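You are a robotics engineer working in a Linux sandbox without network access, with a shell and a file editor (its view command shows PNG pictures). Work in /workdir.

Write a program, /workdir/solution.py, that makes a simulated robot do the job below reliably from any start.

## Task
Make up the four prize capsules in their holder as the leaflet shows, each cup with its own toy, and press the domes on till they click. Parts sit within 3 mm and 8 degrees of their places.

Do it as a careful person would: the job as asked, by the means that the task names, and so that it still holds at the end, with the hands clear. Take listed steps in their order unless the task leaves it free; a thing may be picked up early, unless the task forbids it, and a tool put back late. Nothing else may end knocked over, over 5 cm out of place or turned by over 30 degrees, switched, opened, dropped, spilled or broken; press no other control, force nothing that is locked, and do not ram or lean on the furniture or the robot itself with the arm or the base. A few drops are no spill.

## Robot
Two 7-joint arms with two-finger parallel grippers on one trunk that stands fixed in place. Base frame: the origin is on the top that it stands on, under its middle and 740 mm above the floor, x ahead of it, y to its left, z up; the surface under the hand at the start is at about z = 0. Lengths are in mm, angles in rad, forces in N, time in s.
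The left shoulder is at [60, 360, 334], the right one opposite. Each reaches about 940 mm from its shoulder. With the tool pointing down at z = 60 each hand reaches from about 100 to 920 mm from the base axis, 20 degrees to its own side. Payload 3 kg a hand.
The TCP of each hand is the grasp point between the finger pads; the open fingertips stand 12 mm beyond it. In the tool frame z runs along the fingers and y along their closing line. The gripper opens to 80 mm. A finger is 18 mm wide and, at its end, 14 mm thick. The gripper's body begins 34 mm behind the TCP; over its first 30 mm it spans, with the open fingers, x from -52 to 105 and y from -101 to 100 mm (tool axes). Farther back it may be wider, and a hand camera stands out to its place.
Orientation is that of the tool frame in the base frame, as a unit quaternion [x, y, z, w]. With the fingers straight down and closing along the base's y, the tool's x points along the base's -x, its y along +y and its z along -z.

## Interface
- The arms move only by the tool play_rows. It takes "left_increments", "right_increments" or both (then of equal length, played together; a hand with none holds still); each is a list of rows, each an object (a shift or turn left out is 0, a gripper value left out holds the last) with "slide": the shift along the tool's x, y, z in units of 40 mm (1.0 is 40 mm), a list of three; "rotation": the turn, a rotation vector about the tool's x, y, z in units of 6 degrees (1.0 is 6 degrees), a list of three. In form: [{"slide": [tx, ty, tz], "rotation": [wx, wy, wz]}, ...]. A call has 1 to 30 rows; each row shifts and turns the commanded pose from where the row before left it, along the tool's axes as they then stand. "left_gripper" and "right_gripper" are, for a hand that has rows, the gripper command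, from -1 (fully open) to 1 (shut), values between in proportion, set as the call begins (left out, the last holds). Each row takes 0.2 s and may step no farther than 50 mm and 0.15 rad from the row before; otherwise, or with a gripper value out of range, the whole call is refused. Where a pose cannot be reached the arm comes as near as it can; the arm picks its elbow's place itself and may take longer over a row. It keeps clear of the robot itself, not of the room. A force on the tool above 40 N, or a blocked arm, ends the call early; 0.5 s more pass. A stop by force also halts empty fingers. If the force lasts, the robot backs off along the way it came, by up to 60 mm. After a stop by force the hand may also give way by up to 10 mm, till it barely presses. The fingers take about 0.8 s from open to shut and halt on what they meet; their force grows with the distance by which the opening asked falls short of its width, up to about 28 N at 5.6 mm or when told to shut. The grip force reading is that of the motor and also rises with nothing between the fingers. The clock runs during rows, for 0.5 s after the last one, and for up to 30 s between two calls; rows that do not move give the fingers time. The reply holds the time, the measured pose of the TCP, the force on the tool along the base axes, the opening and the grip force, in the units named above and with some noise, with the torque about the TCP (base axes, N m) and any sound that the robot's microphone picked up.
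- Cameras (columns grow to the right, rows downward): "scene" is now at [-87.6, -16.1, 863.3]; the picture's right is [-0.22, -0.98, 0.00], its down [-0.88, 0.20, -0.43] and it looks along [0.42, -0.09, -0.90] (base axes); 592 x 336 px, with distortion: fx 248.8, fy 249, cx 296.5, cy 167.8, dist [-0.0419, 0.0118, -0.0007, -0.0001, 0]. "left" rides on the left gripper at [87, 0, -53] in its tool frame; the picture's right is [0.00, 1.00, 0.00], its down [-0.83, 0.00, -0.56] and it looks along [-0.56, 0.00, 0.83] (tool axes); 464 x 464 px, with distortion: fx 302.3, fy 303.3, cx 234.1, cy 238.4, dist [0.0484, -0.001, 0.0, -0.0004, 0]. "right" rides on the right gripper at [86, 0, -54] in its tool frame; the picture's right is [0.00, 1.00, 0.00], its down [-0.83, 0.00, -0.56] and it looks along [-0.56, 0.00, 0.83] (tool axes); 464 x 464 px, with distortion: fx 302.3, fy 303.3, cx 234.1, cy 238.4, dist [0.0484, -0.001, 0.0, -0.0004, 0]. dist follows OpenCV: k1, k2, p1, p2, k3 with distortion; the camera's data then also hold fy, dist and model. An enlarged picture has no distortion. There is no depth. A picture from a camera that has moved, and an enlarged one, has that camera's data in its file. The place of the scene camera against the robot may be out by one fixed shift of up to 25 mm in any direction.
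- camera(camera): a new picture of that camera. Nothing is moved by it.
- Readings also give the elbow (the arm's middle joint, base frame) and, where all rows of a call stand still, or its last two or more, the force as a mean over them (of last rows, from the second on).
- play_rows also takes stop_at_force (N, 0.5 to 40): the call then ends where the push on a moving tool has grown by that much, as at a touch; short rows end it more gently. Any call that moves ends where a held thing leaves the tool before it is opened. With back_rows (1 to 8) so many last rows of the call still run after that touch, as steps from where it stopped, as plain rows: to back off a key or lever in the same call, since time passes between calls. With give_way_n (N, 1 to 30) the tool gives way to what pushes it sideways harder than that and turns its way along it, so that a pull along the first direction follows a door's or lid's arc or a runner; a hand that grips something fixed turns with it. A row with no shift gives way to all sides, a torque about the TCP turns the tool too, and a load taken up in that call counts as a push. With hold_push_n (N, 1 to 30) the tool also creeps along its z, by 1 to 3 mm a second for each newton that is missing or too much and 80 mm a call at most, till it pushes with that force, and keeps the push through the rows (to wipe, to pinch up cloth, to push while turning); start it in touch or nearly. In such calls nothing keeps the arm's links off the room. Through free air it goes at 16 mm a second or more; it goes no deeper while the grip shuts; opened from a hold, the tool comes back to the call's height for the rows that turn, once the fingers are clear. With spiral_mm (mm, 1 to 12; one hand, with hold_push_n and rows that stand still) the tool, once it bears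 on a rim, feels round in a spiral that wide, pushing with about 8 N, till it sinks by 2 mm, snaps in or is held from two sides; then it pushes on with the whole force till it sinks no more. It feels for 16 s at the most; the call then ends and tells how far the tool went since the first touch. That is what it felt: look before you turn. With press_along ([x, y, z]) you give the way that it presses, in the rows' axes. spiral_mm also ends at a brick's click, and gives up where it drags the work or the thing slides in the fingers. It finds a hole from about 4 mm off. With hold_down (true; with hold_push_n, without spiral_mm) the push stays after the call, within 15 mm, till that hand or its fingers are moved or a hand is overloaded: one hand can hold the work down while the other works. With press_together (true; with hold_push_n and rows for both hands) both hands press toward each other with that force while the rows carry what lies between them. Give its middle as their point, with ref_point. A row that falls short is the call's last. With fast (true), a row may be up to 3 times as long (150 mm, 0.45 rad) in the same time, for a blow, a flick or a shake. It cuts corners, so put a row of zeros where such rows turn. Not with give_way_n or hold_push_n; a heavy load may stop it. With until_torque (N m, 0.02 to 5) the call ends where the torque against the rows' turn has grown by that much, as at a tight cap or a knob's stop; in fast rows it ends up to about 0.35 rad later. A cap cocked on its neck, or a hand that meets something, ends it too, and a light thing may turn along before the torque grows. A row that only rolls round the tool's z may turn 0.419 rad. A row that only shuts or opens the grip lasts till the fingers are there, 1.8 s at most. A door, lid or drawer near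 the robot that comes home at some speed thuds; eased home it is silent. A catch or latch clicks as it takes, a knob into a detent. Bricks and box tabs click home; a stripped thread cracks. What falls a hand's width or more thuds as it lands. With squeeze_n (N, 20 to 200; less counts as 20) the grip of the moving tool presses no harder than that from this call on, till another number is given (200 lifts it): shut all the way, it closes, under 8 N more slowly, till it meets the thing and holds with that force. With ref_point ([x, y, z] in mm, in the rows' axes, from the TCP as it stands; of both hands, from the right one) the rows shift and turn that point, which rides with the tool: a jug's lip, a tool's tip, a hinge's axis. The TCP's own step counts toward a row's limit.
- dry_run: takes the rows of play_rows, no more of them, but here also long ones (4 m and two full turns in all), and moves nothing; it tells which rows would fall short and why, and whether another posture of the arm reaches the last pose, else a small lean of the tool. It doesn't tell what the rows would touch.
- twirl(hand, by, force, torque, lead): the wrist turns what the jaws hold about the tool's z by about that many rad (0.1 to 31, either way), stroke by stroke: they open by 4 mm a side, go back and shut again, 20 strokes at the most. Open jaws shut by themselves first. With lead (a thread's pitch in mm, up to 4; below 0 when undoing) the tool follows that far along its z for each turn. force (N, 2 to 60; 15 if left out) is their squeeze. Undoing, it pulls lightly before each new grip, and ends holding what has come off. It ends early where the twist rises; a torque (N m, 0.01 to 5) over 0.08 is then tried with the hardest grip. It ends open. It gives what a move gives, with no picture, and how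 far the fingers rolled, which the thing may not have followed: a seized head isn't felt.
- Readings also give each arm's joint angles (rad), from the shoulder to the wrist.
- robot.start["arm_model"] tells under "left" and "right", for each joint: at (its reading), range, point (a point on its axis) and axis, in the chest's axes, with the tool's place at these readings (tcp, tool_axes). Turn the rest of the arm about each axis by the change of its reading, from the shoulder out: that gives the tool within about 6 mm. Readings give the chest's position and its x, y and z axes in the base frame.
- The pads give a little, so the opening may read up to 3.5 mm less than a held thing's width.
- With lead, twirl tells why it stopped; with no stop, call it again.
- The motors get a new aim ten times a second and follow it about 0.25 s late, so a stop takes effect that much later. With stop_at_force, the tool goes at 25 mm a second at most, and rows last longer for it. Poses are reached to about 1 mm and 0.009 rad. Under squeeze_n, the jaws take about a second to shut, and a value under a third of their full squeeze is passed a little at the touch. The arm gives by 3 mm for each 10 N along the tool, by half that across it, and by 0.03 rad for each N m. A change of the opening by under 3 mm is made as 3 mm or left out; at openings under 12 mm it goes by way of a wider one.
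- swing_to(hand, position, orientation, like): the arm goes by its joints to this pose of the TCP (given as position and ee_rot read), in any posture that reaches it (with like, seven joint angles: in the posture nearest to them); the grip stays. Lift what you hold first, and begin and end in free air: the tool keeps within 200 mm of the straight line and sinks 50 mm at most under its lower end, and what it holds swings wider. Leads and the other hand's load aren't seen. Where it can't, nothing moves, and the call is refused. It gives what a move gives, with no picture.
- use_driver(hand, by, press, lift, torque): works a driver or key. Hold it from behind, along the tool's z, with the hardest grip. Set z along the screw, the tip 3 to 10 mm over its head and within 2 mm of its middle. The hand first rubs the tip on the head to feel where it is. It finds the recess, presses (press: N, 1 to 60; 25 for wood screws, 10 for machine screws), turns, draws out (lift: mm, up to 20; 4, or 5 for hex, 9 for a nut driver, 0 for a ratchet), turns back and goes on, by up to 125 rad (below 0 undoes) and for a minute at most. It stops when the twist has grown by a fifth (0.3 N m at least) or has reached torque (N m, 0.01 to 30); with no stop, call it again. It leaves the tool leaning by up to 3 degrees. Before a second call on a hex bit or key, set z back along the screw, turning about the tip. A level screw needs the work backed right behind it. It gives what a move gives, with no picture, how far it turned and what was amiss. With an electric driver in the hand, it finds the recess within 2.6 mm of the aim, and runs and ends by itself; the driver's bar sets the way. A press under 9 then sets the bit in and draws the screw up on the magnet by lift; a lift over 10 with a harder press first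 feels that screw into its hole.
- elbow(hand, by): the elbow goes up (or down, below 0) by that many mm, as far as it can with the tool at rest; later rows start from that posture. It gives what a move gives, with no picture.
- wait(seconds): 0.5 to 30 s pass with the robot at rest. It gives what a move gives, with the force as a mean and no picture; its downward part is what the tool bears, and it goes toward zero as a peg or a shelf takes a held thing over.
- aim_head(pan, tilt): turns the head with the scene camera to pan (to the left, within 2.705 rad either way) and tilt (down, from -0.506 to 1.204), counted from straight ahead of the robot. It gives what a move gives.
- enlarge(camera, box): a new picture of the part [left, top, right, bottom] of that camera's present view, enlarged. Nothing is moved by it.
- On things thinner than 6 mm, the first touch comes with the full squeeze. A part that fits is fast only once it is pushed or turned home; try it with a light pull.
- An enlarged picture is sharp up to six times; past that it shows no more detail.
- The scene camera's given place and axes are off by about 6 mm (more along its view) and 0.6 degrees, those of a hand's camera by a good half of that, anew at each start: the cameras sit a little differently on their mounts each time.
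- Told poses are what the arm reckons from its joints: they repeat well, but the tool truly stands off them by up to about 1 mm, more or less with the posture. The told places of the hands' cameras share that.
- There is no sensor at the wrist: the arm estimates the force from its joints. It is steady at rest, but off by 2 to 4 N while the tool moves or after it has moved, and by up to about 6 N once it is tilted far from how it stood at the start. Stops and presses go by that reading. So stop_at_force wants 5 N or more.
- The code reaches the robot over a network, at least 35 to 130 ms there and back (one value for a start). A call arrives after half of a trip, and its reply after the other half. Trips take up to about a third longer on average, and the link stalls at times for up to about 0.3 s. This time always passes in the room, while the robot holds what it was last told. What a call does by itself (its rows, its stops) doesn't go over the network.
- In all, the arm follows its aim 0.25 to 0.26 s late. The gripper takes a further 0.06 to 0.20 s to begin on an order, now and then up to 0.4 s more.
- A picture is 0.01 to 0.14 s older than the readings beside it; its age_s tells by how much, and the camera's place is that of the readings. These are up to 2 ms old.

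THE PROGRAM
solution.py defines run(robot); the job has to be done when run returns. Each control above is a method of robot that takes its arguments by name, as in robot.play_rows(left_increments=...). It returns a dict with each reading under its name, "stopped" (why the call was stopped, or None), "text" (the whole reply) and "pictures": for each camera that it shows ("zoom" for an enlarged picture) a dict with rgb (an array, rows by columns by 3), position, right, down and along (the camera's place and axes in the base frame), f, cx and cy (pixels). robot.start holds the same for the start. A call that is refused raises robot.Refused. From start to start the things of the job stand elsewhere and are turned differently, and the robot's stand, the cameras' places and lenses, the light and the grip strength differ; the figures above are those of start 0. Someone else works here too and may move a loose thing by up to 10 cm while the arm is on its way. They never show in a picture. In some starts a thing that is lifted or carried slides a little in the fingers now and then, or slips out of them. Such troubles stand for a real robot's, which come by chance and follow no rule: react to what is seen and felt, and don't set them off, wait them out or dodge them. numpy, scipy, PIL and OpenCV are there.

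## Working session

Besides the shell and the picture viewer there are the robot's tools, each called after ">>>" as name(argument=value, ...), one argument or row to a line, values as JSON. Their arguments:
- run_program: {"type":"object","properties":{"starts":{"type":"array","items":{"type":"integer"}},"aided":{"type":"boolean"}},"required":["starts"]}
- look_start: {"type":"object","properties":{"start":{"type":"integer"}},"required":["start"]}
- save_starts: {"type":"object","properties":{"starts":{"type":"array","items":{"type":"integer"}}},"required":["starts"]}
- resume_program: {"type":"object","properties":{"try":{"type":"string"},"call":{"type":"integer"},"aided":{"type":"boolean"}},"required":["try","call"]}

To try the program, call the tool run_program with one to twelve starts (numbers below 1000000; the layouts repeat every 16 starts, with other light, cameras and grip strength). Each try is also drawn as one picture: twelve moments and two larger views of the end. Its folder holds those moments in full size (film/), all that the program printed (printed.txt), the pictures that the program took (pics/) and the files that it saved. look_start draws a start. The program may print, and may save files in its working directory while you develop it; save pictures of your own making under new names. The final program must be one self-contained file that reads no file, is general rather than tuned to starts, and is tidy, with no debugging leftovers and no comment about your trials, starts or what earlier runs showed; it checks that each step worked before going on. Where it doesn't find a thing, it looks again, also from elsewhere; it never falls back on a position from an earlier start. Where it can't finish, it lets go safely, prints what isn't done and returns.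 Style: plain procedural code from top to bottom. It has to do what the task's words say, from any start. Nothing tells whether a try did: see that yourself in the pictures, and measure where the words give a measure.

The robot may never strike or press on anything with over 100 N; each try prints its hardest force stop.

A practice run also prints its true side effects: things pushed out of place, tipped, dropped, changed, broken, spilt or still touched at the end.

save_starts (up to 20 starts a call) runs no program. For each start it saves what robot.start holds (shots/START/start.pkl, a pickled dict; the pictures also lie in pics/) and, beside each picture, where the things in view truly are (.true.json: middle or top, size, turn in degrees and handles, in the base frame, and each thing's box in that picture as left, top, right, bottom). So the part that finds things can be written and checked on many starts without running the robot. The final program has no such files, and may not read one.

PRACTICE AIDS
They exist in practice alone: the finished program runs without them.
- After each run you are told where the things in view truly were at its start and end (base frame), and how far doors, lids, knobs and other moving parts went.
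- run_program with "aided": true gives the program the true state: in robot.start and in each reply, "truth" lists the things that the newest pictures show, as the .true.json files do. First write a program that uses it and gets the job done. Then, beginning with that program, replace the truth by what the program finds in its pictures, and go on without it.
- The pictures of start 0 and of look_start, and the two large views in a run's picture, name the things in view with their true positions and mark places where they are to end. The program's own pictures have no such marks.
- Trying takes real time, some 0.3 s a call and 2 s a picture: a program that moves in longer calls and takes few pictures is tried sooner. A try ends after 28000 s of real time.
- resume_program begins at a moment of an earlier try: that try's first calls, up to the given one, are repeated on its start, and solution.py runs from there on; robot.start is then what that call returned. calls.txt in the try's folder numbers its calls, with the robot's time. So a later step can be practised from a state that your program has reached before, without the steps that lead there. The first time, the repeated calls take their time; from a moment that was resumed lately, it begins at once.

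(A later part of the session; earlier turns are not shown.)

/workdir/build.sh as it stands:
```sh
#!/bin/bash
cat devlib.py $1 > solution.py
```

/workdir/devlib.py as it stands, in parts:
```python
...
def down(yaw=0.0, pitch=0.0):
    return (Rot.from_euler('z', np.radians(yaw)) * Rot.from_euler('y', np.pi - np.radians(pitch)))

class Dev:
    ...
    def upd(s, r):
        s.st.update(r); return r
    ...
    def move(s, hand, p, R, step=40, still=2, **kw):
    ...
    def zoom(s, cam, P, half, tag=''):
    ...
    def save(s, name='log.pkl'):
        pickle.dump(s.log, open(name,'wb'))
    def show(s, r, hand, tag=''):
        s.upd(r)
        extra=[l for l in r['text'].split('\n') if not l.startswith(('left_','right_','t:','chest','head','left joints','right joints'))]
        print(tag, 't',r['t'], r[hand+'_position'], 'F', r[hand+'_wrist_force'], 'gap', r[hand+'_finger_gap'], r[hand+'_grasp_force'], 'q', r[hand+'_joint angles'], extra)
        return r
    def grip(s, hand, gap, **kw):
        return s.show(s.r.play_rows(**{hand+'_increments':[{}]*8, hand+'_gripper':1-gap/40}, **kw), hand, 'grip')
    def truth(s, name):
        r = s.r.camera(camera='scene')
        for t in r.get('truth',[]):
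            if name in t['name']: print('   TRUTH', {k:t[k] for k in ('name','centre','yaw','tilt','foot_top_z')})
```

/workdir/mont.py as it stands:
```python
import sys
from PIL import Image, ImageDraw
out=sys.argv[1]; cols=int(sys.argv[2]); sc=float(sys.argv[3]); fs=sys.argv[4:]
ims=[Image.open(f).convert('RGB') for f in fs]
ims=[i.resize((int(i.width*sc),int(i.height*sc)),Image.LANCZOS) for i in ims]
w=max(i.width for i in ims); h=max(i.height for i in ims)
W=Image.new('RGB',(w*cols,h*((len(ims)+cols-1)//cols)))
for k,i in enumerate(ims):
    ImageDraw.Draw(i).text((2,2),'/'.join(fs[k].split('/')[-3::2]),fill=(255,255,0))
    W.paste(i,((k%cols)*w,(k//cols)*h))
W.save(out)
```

>>> resume_program(
  try="006_start14",
  call=84,
  aided=true,
)

```text
start 14: the program ran to its end; ended at 143 s after 35 calls; force stops 0; side effects: none; picture: runs/007_start14/film.png
truly, at the start (base frame, mm): pink capsule cup middle [434.0, 398.0, 13.0], turned 24.0 degrees; toy doll middle [253.0, 74.0, 16.0], turned 46.0 degrees; blue capsule cup middle [134.0, 115.0, 13.0], turned -17.0 degrees; toy cat middle [421.0, -197.0, 18.0], turned 151.0 degrees; orange capsule cup middle [69.0, 217.0, 13.0], turned -150.0 degrees; toy chick middle [233.0, -138.0, 16.0], turned -104.0 degrees; purple capsule cup middle [471.0, 305.0, 13.0], turned 128.0 degrees; toy frog middle [183.0, -90.0, 15.0], turned -168.0 degrees; clear capsule dome middle [183.0, -209.0, 16.0], turned 71.0 degrees; clear capsule dome middle [275.0, -467.0, 16.0], turned 178.0 degrees; clear capsule dome middle [434.0, -33.0, 16.0], turned -105.0 degrees; clear capsule dome middle [391.0, -345.0, 16.0], turned -81.0 degrees; capsule leaflet middle [616.0, 8.0, 133.0], turned -101.0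 degrees; gift box leaflet middle [901.0, 330.0, 133.0], turned 90.0 degrees
truly, at the end (base frame, mm): pink capsule cup middle [340.0, 90.0, 25.0], turned 26.0 degrees; toy doll middle [335.0, 90.0, 32.0], turned 40.0 degrees; blue capsule cup middle [134.0, 115.0, 13.0], turned -17.0 degrees; toy cat middle [421.0, -197.0, 18.0], turned 151.0 degrees; orange capsule cup middle [69.0, 217.0, 13.0], turned -150.0 degrees; toy chick middle [233.0, -138.0, 16.0], turned -104.0 degrees; purple capsule cup middle [341.0, -150.0, 25.0], turned 128.0 degrees; toy frog middle [342.0, -151.0, 31.0], turned -90.0 degrees; clear capsule dome middle [183.0, -209.0, 16.0], turned 71.0 degrees; clear capsule dome middle [275.0, -467.0, 16.0], turned 178.0 degrees; clear capsule dome middle [340.0, 90.0, 50.0], turned -105.0 degrees; clear capsule dome middle [391.0, -345.0, 16.0], turned -81.0 degrees; capsule leaflet middle [616.0, 8.0, 133.0], turned -101.0 degrees
l', [341.0, 96.0, 32.0], 41.0, 0), ('dome', [340.0, 91.0, 52.0], -104.0, 0)]
 t 125.1 [340.5, 90.3, 48.8] F [0.7, 1.4, 4.5] gap 51.5 22.0 q [0.623, 0.246, 0.103, 2.73, -0.187, 0.168, 0.908] []
      [('cup', [340.0, 91.0, 25.0], 27.0, 0), ('doll', [341.0, 96.0, 32.0], 41.0, 0), ('dome', [340.0, 91.0, 51.0], -104.0, 0)]
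 t 126.9 [340.5, 90.3, 48.8] F [0.8, 0.9, 4.9] gap 51.5 22.5 q [0.623, 0.246, 0.101, 2.73, -0.187, 0.168, 0.908] []
      [('cup', [340.0, 91.0, 25.0], 27.0, 0), ('doll', [341.0, 96.0, 32.0], 41.0, 0), ('dome', [340.0, 91.0, 51.0], -104.0, 0)]
 t 128.7 [340.3, 90.3, 48.7] F [2.2, 0.3, 5.3] gap 51.5 22.4 q [0.627, 0.246, 0.099, 2.73, -0.188, 0.168, 0.911] []
      [('cup', [340.0, 90.0, 25.0], 27.0, 0), ('doll', [341.0, 96.0, 32.0], 41.0, 0), ('dome', [340.0, 91.0, 51.0], -104.0, 0)]
 t 130.6 [340.3, 90.2, 47.1] F [0.8, 1.7, 9.1] gap 51.5 22.4 q [0.627, 0.251, 0.098, 2.73, -0.19, 0.159, 0.911] ['heard: snap']
      [('cup', [340.0, 91.0, 25.0], 27.0, 0), ('doll', [341.0, 96.0, 32.0], 41.0, 0), ('dome', [340.0, 91.0, 50.0], -104.0, 0)]
 t 134.2 [340.5, 90.0, 47.1] F [1.3, 0.9, 8.7] gap 51.5 21.8 q [0.627, 0.253, 0.099, 2.73, -0.19, 0.159, 0.911] []
      [('cup', [340.0, 90.0, 25.0], 27.0, 0), ('doll', [341.0, 96.0, 32.0], 42.0, 0), ('dome', [340.0, 90.0, 50.0], -104.0, 0)]
 t 136.0 [340.2, 90.4, 47.2] F [1.6, 0.6, 2.1] gap 51.5 22.2 q [0.627, 0.251, 0.098, 2.73, -0.19, 0.164, 0.911] []
      [('cup', [340.0, 91.0, 25.0], 27.0, 0), ('doll', [340.0, 96.0, 32.0], 42.0, 0), ('dome', [340.0, 91.0, 50.0], -104.0, 0)]
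 t 137.8 [340.1, 90.5, 48.7] F [1.6, 0.8, 0.2] gap 51.5 22.5 q [0.625, 0.244, 0.101, 2.731, -0.187, 0.169, 0.909] []
      [('cup', [340.0, 91.0, 27.0], 27.0, 0), ('doll', [340.0, 96.0, 33.0], 42.0, 0), ('dome', [340.0, 91.0, 52.0], -104.0, 0)]
 t 139.6 [340.2, 90.5, 50.8] F [1.0, 1.3, 0.8] gap 51.5 22.1 q [0.621, 0.237, 0.106, 2.733, -0.183, 0.175, 0.906] []
      [('cup', [340.0, 91.0, 29.0], 27.0, 0), ('doll', [340.0, 96.0, 35.0], 42.0, 0), ('dome', [340.0, 91.0, 54.0], -104.0, 0)]
grip t 142.0 [340.2, 90.5, 50.7] F [1.1, 1.3, 0.9] gap 62.5 0.1 q [0.621, 0.237, 0.106, 2.733, -0.183, 0.175, 0.906] []
      [('cup', [340.0, 90.0, 25.0], 26.0, 0), ('doll', [335.0, 90.0, 32.0], 40.0, 0), ('dome', [340.0, 90.0, 50.0], -105.0, 0)]
left [340.3  90.5 100. ] -> [339.6, 90.6, 100.3] F [1.6, -2.2, -1.3] gap 62.5 None
      [('cup', [340.0, 90.0, 25.0], 26.0, 0), ('doll', [335.0, 90.0, 32.0], 40.0, 0), ('dome', [340.0, 90.0, 50.0], -105.0, 0)]
```

```bash
cd /workdir; head -32 runs/007_start14/printed.txt | tail -24 | sed 's/ q \[[^]]*\]//' | cut -c1-170
```

```text
left [340.3  90.5  52. ] -> [340.6, 90.4, 51.8] F [1.0, 1.0, 1.7] gap 51.5 None
      [('cup', [340.0, 89.0, 25.0], 25.0, 0), ('doll', [339.0, 92.0, 32.0], 45.0, 0), ('dome', [341.0, 91.0, 55.0], -104.0, 0)]
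left [340.3  90.5  50. ] -> [340.2, 90.4, 49.9] F [0.8, 1.6, 1.8] gap 51.5 None
      [('cup', [340.0, 91.0, 25.0], 27.0, 0), ('doll', [341.0, 96.0, 32.0], 41.0, 0), ('dome', [340.0, 91.0, 53.0], -104.0, 0)]
 t 121.5 [340.4, 90.3, 48.9] F [0.5, 1.6, 2.2] gap 51.5 22.6 []
      [('cup', [340.0, 91.0, 25.0], 27.0, 0), ('doll', [341.0, 96.0, 32.0], 41.0, 0), ('dome', [340.0, 91.0, 52.0], -104.0, 0)]
 t 123.3 [340.4, 90.3, 48.9] F [0.6, 1.6, 2.2] gap 51.5 22.8 []
      [('cup', [340.0, 91.0, 25.0], 27.0, 0), ('doll', [341.0, 96.0, 32.0], 41.0, 0), ('dome', [340.0, 91.0, 52.0], -104.0, 0)]
 t 125.1 [340.5, 90.3, 48.8] F [0.7, 1.4, 4.5] gap 51.5 22.0 []
      [('cup', [340.0, 91.0, 25.0], 27.0, 0), ('doll', [341.0, 96.0, 32.0], 41.0, 0), ('dome', [340.0, 91.0, 51.0], -104.0, 0)]
 t 126.9 [340.5, 90.3, 48.8] F [0.8, 0.9, 4.9] gap 51.5 22.5 []
      [('cup', [340.0, 91.0, 25.0], 27.0, 0), ('doll', [341.0, 96.0, 32.0], 41.0, 0), ('dome', [340.0, 91.0, 51.0], -104.0, 0)]
 t 128.7 [340.3, 90.3, 48.7] F [2.2, 0.3, 5.3] gap 51.5 22.4 []
      [('cup', [340.0, 90.0, 25.0], 27.0, 0), ('doll', [341.0, 96.0, 32.0], 41.0, 0), ('dome', [340.0, 91.0, 51.0], -104.0, 0)]
 t 130.6 [340.3, 90.2, 47.1] F [0.8, 1.7, 9.1] gap 51.5 22.4 ['heard: snap']
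      [('cup', [340.0, 91.0, 25.0], 27.0, 0), ('doll', [341.0, 96.0, 32.0], 41.0, 0), ('dome', [340.0, 91.0, 50.0], -104.0, 0)]
 t 134.2 [340.5, 90.0, 47.1] F [1.3, 0.9, 8.7] gap 51.5 21.8 []
      [('cup', [340.0, 90.0, 25.0], 27.0, 0), ('doll', [341.0, 96.0, 32.0], 42.0, 0), ('dome', [340.0, 90.0, 50.0], -104.0, 0)]
 t 136.0 [340.2, 90.4, 47.2] F [1.6, 0.6, 2.1] gap 51.5 22.2 []
      [('cup', [340.0, 91.0, 25.0], 27.0, 0), ('doll', [340.0, 96.0, 32.0], 42.0, 0), ('dome', [340.0, 91.0, 50.0], -104.0, 0)]
 t 137.8 [340.1, 90.5, 48.7] F [1.6, 0.8, 0.2] gap 51.5 22.5 []
      [('cup', [340.0, 91.0, 27.0], 27.0, 0), ('doll', [340.0, 96.0, 33.0], 42.0, 0), ('dome', [340.0, 91.0, 52.0], -104.0, 0)]
 t 139.6 [340.2, 90.5, 50.8] F [1.0, 1.3, 0.8] gap 51.5 22.1 []
      [('cup', [340.0, 91.0, 29.0], 27.0, 0), ('doll', [340.0, 96.0, 35.0], 42.0, 0), ('dome', [340.0, 91.0, 54.0], -104.0, 0)]
```

```bash
cd /workdir; head -9 runs/007_start14/printed.txt | sed 's/ q \[[^]]*\]//' | cut -c1-170; Z=(runs/007_start14/pics/*zoom.png); python3 mont.py pics/m.png 4 0.9 ${Z[@]:2:4}
```

```text
1.30 times; it has an f, cx and cy of its own
      [('cup', [340.0, 89.0, 25.0], 25.0, 0), ('doll', [339.0, 92.0, 32.0], 45.0, 0), ('dome', [340.0, 91.0, 103.0], -105.0, 0)]
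left [340.3  90.5  70. ] -> [340.9, 90.0, 69.7] F [1.7, -1.5, -0.1] gap 51.5 None
      [('cup', [340.0, 89.0, 25.0], 25.0, 0), ('doll', [339.0, 92.0, 32.0], 45.0, 0), ('dome', [341.0, 90.0, 73.0], -104.0, 0)]
left [340.3  90.5  62. ] -> [339.9, 91.0, 62.6] F [1.0, -0.9, 0.3] gap 51.5 None
      [('cup', [340.0, 89.0, 25.0], 25.0, 0), ('doll', [339.0, 92.0, 32.0], 45.0, 0), ('dome', [340.0, 91.0, 65.0], -105.0, 0)]
left [340.3  90.5  56. ] -> [340.4, 90.5, 55.9] F [2.4, 0.7, 0.5] gap 51.5 None
      [('cup', [340.0, 89.0, 25.0], 25.0, 0), ('doll', [339.0, 92.0, 32.0], 45.0, 0), ('dome', [340.0, 91.0, 59.0], -104.0, 1)]
left [340.3  90.5  52. ] -> [340.6, 90.4, 51.8] F [1.0, 1.0, 1.7] gap 51.5 None
```

View /workdir/pics/m.png

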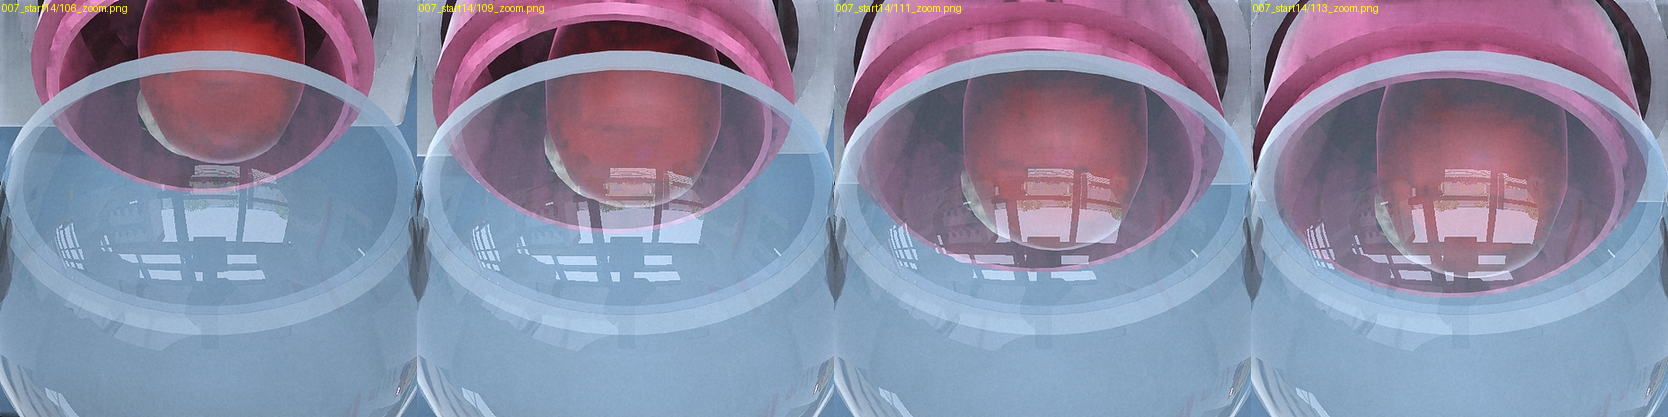

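```bash
cd /workdir; cat > e6.py <<'E'
def run(robot):
    d = Dev(robot)
    d.move('left', [400, 450, 330], down())
    d.move('right', [400, -450, 330], down())
    spot=np.array([400.,150])
    T={'doll':([253,74],46,27),'frog':([183,-90],-168,27),'chick':([233,-138],-104,30),'cat':([421,-197],151,33)}
    for name,(P,yaw,zg) in T.items():
        hy=(yaw+90+90)%180-90      # closing line across the toy's sides
        d.show(robot.swing_to(hand='left',position=[*P,120],orientation=down(hy).as_quat().tolist(),like=[0.6,0,0,2.3,0,0.8,0.6]),'left','swing')
        d.move('left',[*P,60],down(hy),left_gripper=0)
        for tip in (30,27,24,22,20,18,15):
            d.move('left',[*P,tip+12],down(hy),step=5)
            r=robot.play_rows(left_increments=[{}]*8,left_gripper=1,squeeze_n=20); print('GAP',name,tip,r['left_position'][2]-12,r['left_finger_gap'],r['left_grasp_force'])
            d.upd(robot.play_rows(left_increments=[{}]*4,left_gripper=0))
        d.move('left',[*P,zg],down(hy),step=5); d.grip('left',0)
        d.move('left',[*P,100],down(hy))
        # turn so that the face looks along -x
        ny=hy+((-90-yaw+180)%360-180)
        d.move('left',[*spot,100],down(ny if abs(ny)<100 else 0))
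        d.move('left',[*spot,zg+0.3],down(ny if abs(ny)<100 else 0),step=10); d.grip('left',80)
        d.move('left',[*spot,110],down(0))
        d.truth(name)
        for az in (0,-90,-45,60):
            u=np.array([np.cos(np.radians(az)),np.sin(np.radians(az))])
            d.move('left',[*(spot-u*0),110],down(az)); d.zoom('left',[*spot,16],25,name+'_up')
            if az in (0,-90):
                d.move('left',[*(spot-u*50),110],down(az))
                d.move('left',[*(spot-u*50),62],down(az,22)); d.zoom('left',[*spot,16],25,name+'_side')
                d.move('left',[*(spot-u*50),110],down(az))
        d.move('left',[*(spot+[60,0]),110],down(0,-10)); d.zoom('left',[*spot,16],25,name+'_top')
        d.move('left',[*spot,110],down(0))
        d.move('left',[*spot,zg],down(0),step=20); d.grip('left',0)
        d.move('left',[*spot,100],down(0))
        Q={'doll':[480,150],'frog':[250,30],'chick':[250,-40],'cat':[250,-110]}[name]
        d.move('left',[*Q,100],down(0)); d.move('left',[*Q,zg+.3],down(0),step=10); d.grip('left',50); d.move('left',[*Q,120],down(0))
    d.save()
    # tracking of small steps
    d.move('left',[340,50,90],down(0))
    for k,(sl,n) in enumerate([((0,0,0),10),((0,0,10),3),((0,0,0),5),((0,0,0),10),((0,0,2),3),((0,0,2),3),((0,0,2),3),((.3,0,0),3),((.3,0,0),3),((.3,0,0),3),((0,.3,0),3),((0,.3,0),3),((0,.3,0),3),((-.9,-.9,0),3),((0,0,0),10),((0,0,1),3),((0,0,1),3),((0,0,1),3),((0,0,1),3)]):
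        r=robot.play_rows(left_increments=[{'slide':[s/40 for s in sl]}]+[{}]*n); print('TRK',sl,n,r['left_position'],r['left_ee_rot'])
E
./build.sh e6.py
```

```text
(no output)
```

>>> run_program(
  starts=[14],
  aided=true,
)

```text
start 14: the program ran to its end; ended at 468 s after 250 calls; force stops 2, the hardest at 40 N; side effects: none; picture: runs/008_start14/film.png
truly, at the start (base frame, mm): pink capsule cup middle [434.0, 398.0, 13.0], turned 24.0 degrees; toy doll middle [253.0, 74.0, 16.0], turned 46.0 degrees; blue capsule cup middle [134.0, 115.0, 13.0], turned -17.0 degrees; toy cat middle [421.0, -197.0, 18.0], turned 151.0 degrees; orange capsule cup middle [69.0, 217.0, 13.0], turned -150.0 degrees; toy chick middle [233.0, -138.0, 16.0], turned -104.0 degrees; purple capsule cup middle [471.0, 305.0, 13.0], turned 128.0 degrees; toy frog middle [183.0, -90.0, 15.0], turned -168.0 degrees; clear capsule dome middle [183.0, -209.0, 16.0], turned 71.0 degrees; clear capsule dome middle [275.0, -467.0, 16.0], turned 178.0 degrees; clear capsule dome middle [434.0, -33.0, 16.0], turned -105.0 degrees; clear capsule dome middle [391.0, -345.0, 16.0], turned -81.0 degrees; capsule leaflet middle [616.0, 8.0, 133.0], turned -101.0 degrees; gift box leaflet middle [901.0, 330.0, 133.0], turned 90.0 degrees
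truly, at the end (base frame, mm): blue capsule cup middle [134.0, 115.0, 13.0], turned -17.0 degrees; toy cat middle [249.0, -110.0, 18.0], turned 79.0 degrees; orange capsule cup middle [69.0, 217.0, 13.0], turned -150.0 degrees; toy chick middle [252.0, -40.0, 16.0], turned -91.0 degrees; purple capsule cup middle [471.0, 305.0, 13.0], turned 128.0 degrees; toy frog middle [254.0, 31.0, 15.0], turned -94.0 degrees; clear capsule dome middle [183.0, -209.0, 16.0], turned 71.0 degrees; clear capsule dome middle [275.0, -467.0, 16.0], turned 178.0 degrees; clear capsule dome middle [391.0, -345.0, 16.0], turned -81.0 degrees; capsule leaflet middle [616.0, 8.0, 133.0], turned -101.0 degrees
F [1.4, 0.7, 2.2] gap 79.7 None
    ['stops so far: 2, the hardest at 40 N']
left [400. 150. 110.] -> [399.9, 150.3, 110.1] F [1.9, 0.1, -0.3] gap 79.7 None
    ['stops so far: 2, the hardest at 40 N']
left [400. 150.  33.] -> [400.4, 149.9, 32.8] F [1.1, -0.4, -1.3] gap 79.7 None
    ['stops so far: 2, the hardest at 40 N']
grip t 425.0 [400.3, 149.7, 32.9] F [1.3, -1.3, -0.8] gap 21.8 17.1 q [1.34, 0.424, -0.597, 2.609, 0.942, 0.293, -0.138] ['stops so far: 2, the hardest at 40 N']
left [400. 150. 100.] -> [399.8, 150.1, 100.3] F [1.2, 0.3, 0.4] gap 21.8 None
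    ['stops so far: 2, the hardest at 40 N']
left [ 250 -110  100] -> [250.1, -109.5, 100.2] F [0.1, -0.7, -0.8] gap 21.8 None
    ['stops so far: 2, the hardest at 40 N']
left [ 250.  -110.    33.3] -> [250.4, -110.5, 33.1] F [-1.3, -0.7, -0.4] gap 21.8 None
    ['stops so far: 2, the hardest at 40 N']
grip t 433.8 [250.4, -110.5, 33.0] F [-1.4, -0.7, -0.4] gap 49.9 0.1 q [1.89, 0.604, -0.609, 2.285, 0.794, 0.469, 0.634] ['stops so far: 2, the hardest at 40 N']
left [ 250 -110  120] -> [250.3, -110.2, 119.9] F [2.1, -0.3, 1.1] gap 49.9 None
    ['stops so far: 2, the hardest at 40 N']
left [340  50  90] -> [340.4, 49.4, 89.1] F [0.3, -1.1, 0.1] gap 49.9 None
    ['stops so far: 2, the hardest at 40 N']
TRK (0, 0, 0) 10 [340.3, 49.2, 89.1] [0.0, 1.0, -0.001, -0.003]
TRK (0, 0, 10) 3 [340.7, 49.6, 79.1] [0.0, 1.0, -0.001, -0.003]
TRK (0, 0, 0) 5 [340.7, 49.7, 79.1] [0.0, 1.0, -0.001, -0.003]
TRK (0, 0, 0) 10 [340.7, 49.7, 79.1] [0.0, 1.0, -0.001, -0.003]
TRK (0, 0, 2) 3 [340.7, 49.6, 77.2] [0.0, 1.0, -0.001, -0.003]
TRK (0, 0, 2) 3 [340.7, 49.6, 75.3] [0.0, 1.0, -0.001, -0.003]
TRK (0, 0, 2) 3 [340.6, 49.5, 73.3] [0.0, 1.0, -0.001, -0.003]
TRK (0.3, 0, 0) 3 [340.6, 49.5, 73.3] [0.0, 1.0, -0.001, -0.003]
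TRK (0.3, 0, 0) 3 [340.6, 49.5, 73.3] [0.0, 1.0, -0.001, -0.003]
TRK (0.3, 0, 0) 3 [339.5, 49.6, 73.2] [0.0, 1.0, -0.001, -0.003]
TRK (0, 0.3, 0) 3 [339.5, 49.6, 73.2] [0.0, 1.0, -0.001, -0.003]
TRK (0, 0.3, 0) 3 [339.5, 49.6, 73.2] [0.0, 1.0, -0.001, -0.003]
TRK (0, 0.3, 0) 3 [339.5, 49.6, 73.2] [0.0, 1.0, -0.001, -0.003]
TRK (-0.9, -0.9, 0) 3 [340.6, 49.6, 73.4] [0.0, 1.0, -0.001, -0.003]
TRK (0, 0, 0) 10 [340.7, 49.6, 73.4] [0.0, 1.0, -0.001, -0.003]
TRK (0, 0, 1) 3 [340.8, 49.6, 72.4] [0.0, 1.0, -0.001, -0.003]
TRK (0, 0, 1) 3 [340.7, 49.5, 71.1] [0.0, 1.0, -0.001, -0.003]
TRK (0, 0, 1) 3 [340.6, 49.5, 70.1] [0.0, 1.0, -0.001, -0.003]
TRK (0, 0, 1) 3 [340.5, 49.6, 69.1] [0.0, 1.0, -0.001, -0.003]
```

```bash
cd /workdir; F=runs/008_start14/printed.txt; grep "^GAP" $F | awk '{printf "%s:%s->%s  ", $2,$3,$5} NR%7==0{print ""}'; grep -n "^swing\|TRUTH\|out of reach\|stopped" $F | cut -c1-230 | head -20; grep -n -B2 -m1 "stops so far" $F | cut -c1-250; grep swing -B1 runs/008_start14/calls.txt | tr '\n' ' '; Z=(runs/008_start14/pics/*zoom.png); python3 mont.py pics/m.png 7 0.6 ${Z[@]}
```

```text
doll:30->0.0  doll:27->18.4  doll:24->19.1  doll:22->20.2  doll:20->21.1  doll:18->22.1  doll:15->23.6  
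frog:30->0.0  frog:27->0.0  frog:24->23.0  frog:22->19.6  frog:20->23.6  frog:18->23.2  frog:15->23.6  
chick:30->0.0  chick:27->18.2  chick:24->18.2  chick:22->18.2  chick:20->18.2  chick:18->18.7  chick:15->21.4  
cat:30->0.0  cat:27->21.2  cat:24->21.4  cat:22->21.6  cat:20->21.8  cat:18->22.0  cat:15->21.8  
3:swing t 6.6 [252.8, 74.4, 120.0] F [1.7, -1.0, -1.0] gap 79.9 0.0 q [0.513, -0.134, 0.511, 2.899, 0.175, 0.363, 0.091] []
26:   TRUTH {'name': 'toy doll', 'centre': [403.0, 150.0, 16.0], 'yaw': 90.0, 'tilt': 0, 'foot_top_z': [0.0, 31.0]}
46:swing t 114.0 [183.3, -90.1, 120.1] F [0.9, 0.5, 0.1] gap 50.4 0.0 q [0.745, 0.19, 0.529, 2.508, -0.204, 0.478, 0.094] []
69:   TRUTH {'name': 'toy frog', 'centre': [402.0, 149.0, 15.0], 'yaw': -94.0, 'tilt': 0, 'foot_top_z': [0.0, 29.0]}
89:swing t 223.4 [233.0, -137.9, 120.0] F [0.5, 0.6, 0.8] gap 49.7 0.0 q [1.044, 0.295, 0.183, 2.309, -0.094, 0.541, 1.059] []
106:grip t 274.9 [232.9, -138.4, 30.6] F [1.7, -0.2, 0.4] gap 18.5 16.4 q [1.094, 0.52, 0.122, 2.265, -0.18, 0.363, 1.127] ['stops so far: 1, the hardest at 40 N', 'stopped in row 1 (left hand): the force on the tool passed its li
116:   TRUTH {'name': 'toy chick', 'centre': [401.0, 150.0, 16.0], 'yaw': -91.0, 'tilt': 0, 'foot_top_z': [0.0, 32.0]}
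153:swing t 333.1 [421.4, -197.5, 120.4] F [1.5, -1.4, -1.8] gap 50.4 0.1 q [1.691, 0.827, -0.819, 1.714, 0.728, 0.934, 1.639] ['stops so far: 1, the hardest at 40 N']
189:   TRUTH {'name': 'toy cat', 'centre': [399.0, 150.0, 18.0], 'yaw': 79.0, 'tilt': 0, 'foot_top_z': [0.0, 35.0]}
104-GAP chick 15 16.3 21.4 17.0
105-left [ 233 -138   30] -> [232.4, -138.1, 28.6] F [1.6, -0.5, -0.4] gap 39.8 None
106:grip t 274.9 [232.9, -138.4, 30.6] F [1.7, -0.2, 0.4] gap 18.5 16.4 q [1.094, 0.52, 0.122, 2.265, -0.18, 0.363, 1.127] ['stops so far: 1, the hardest at 40 N', 'stopped in row 1 (left hand): the force on the tool passed its limit at 40 N (the rea
2 4.7 s play_rows 3 6.6 s swing_to -- 59 109.6 s play_rows 60 114.0 s swing_to -- 116 220.3 s play_rows 117 223.4 s swing_to -- 173 329.4 s play_rows 174 333.1 s swing_to 
```

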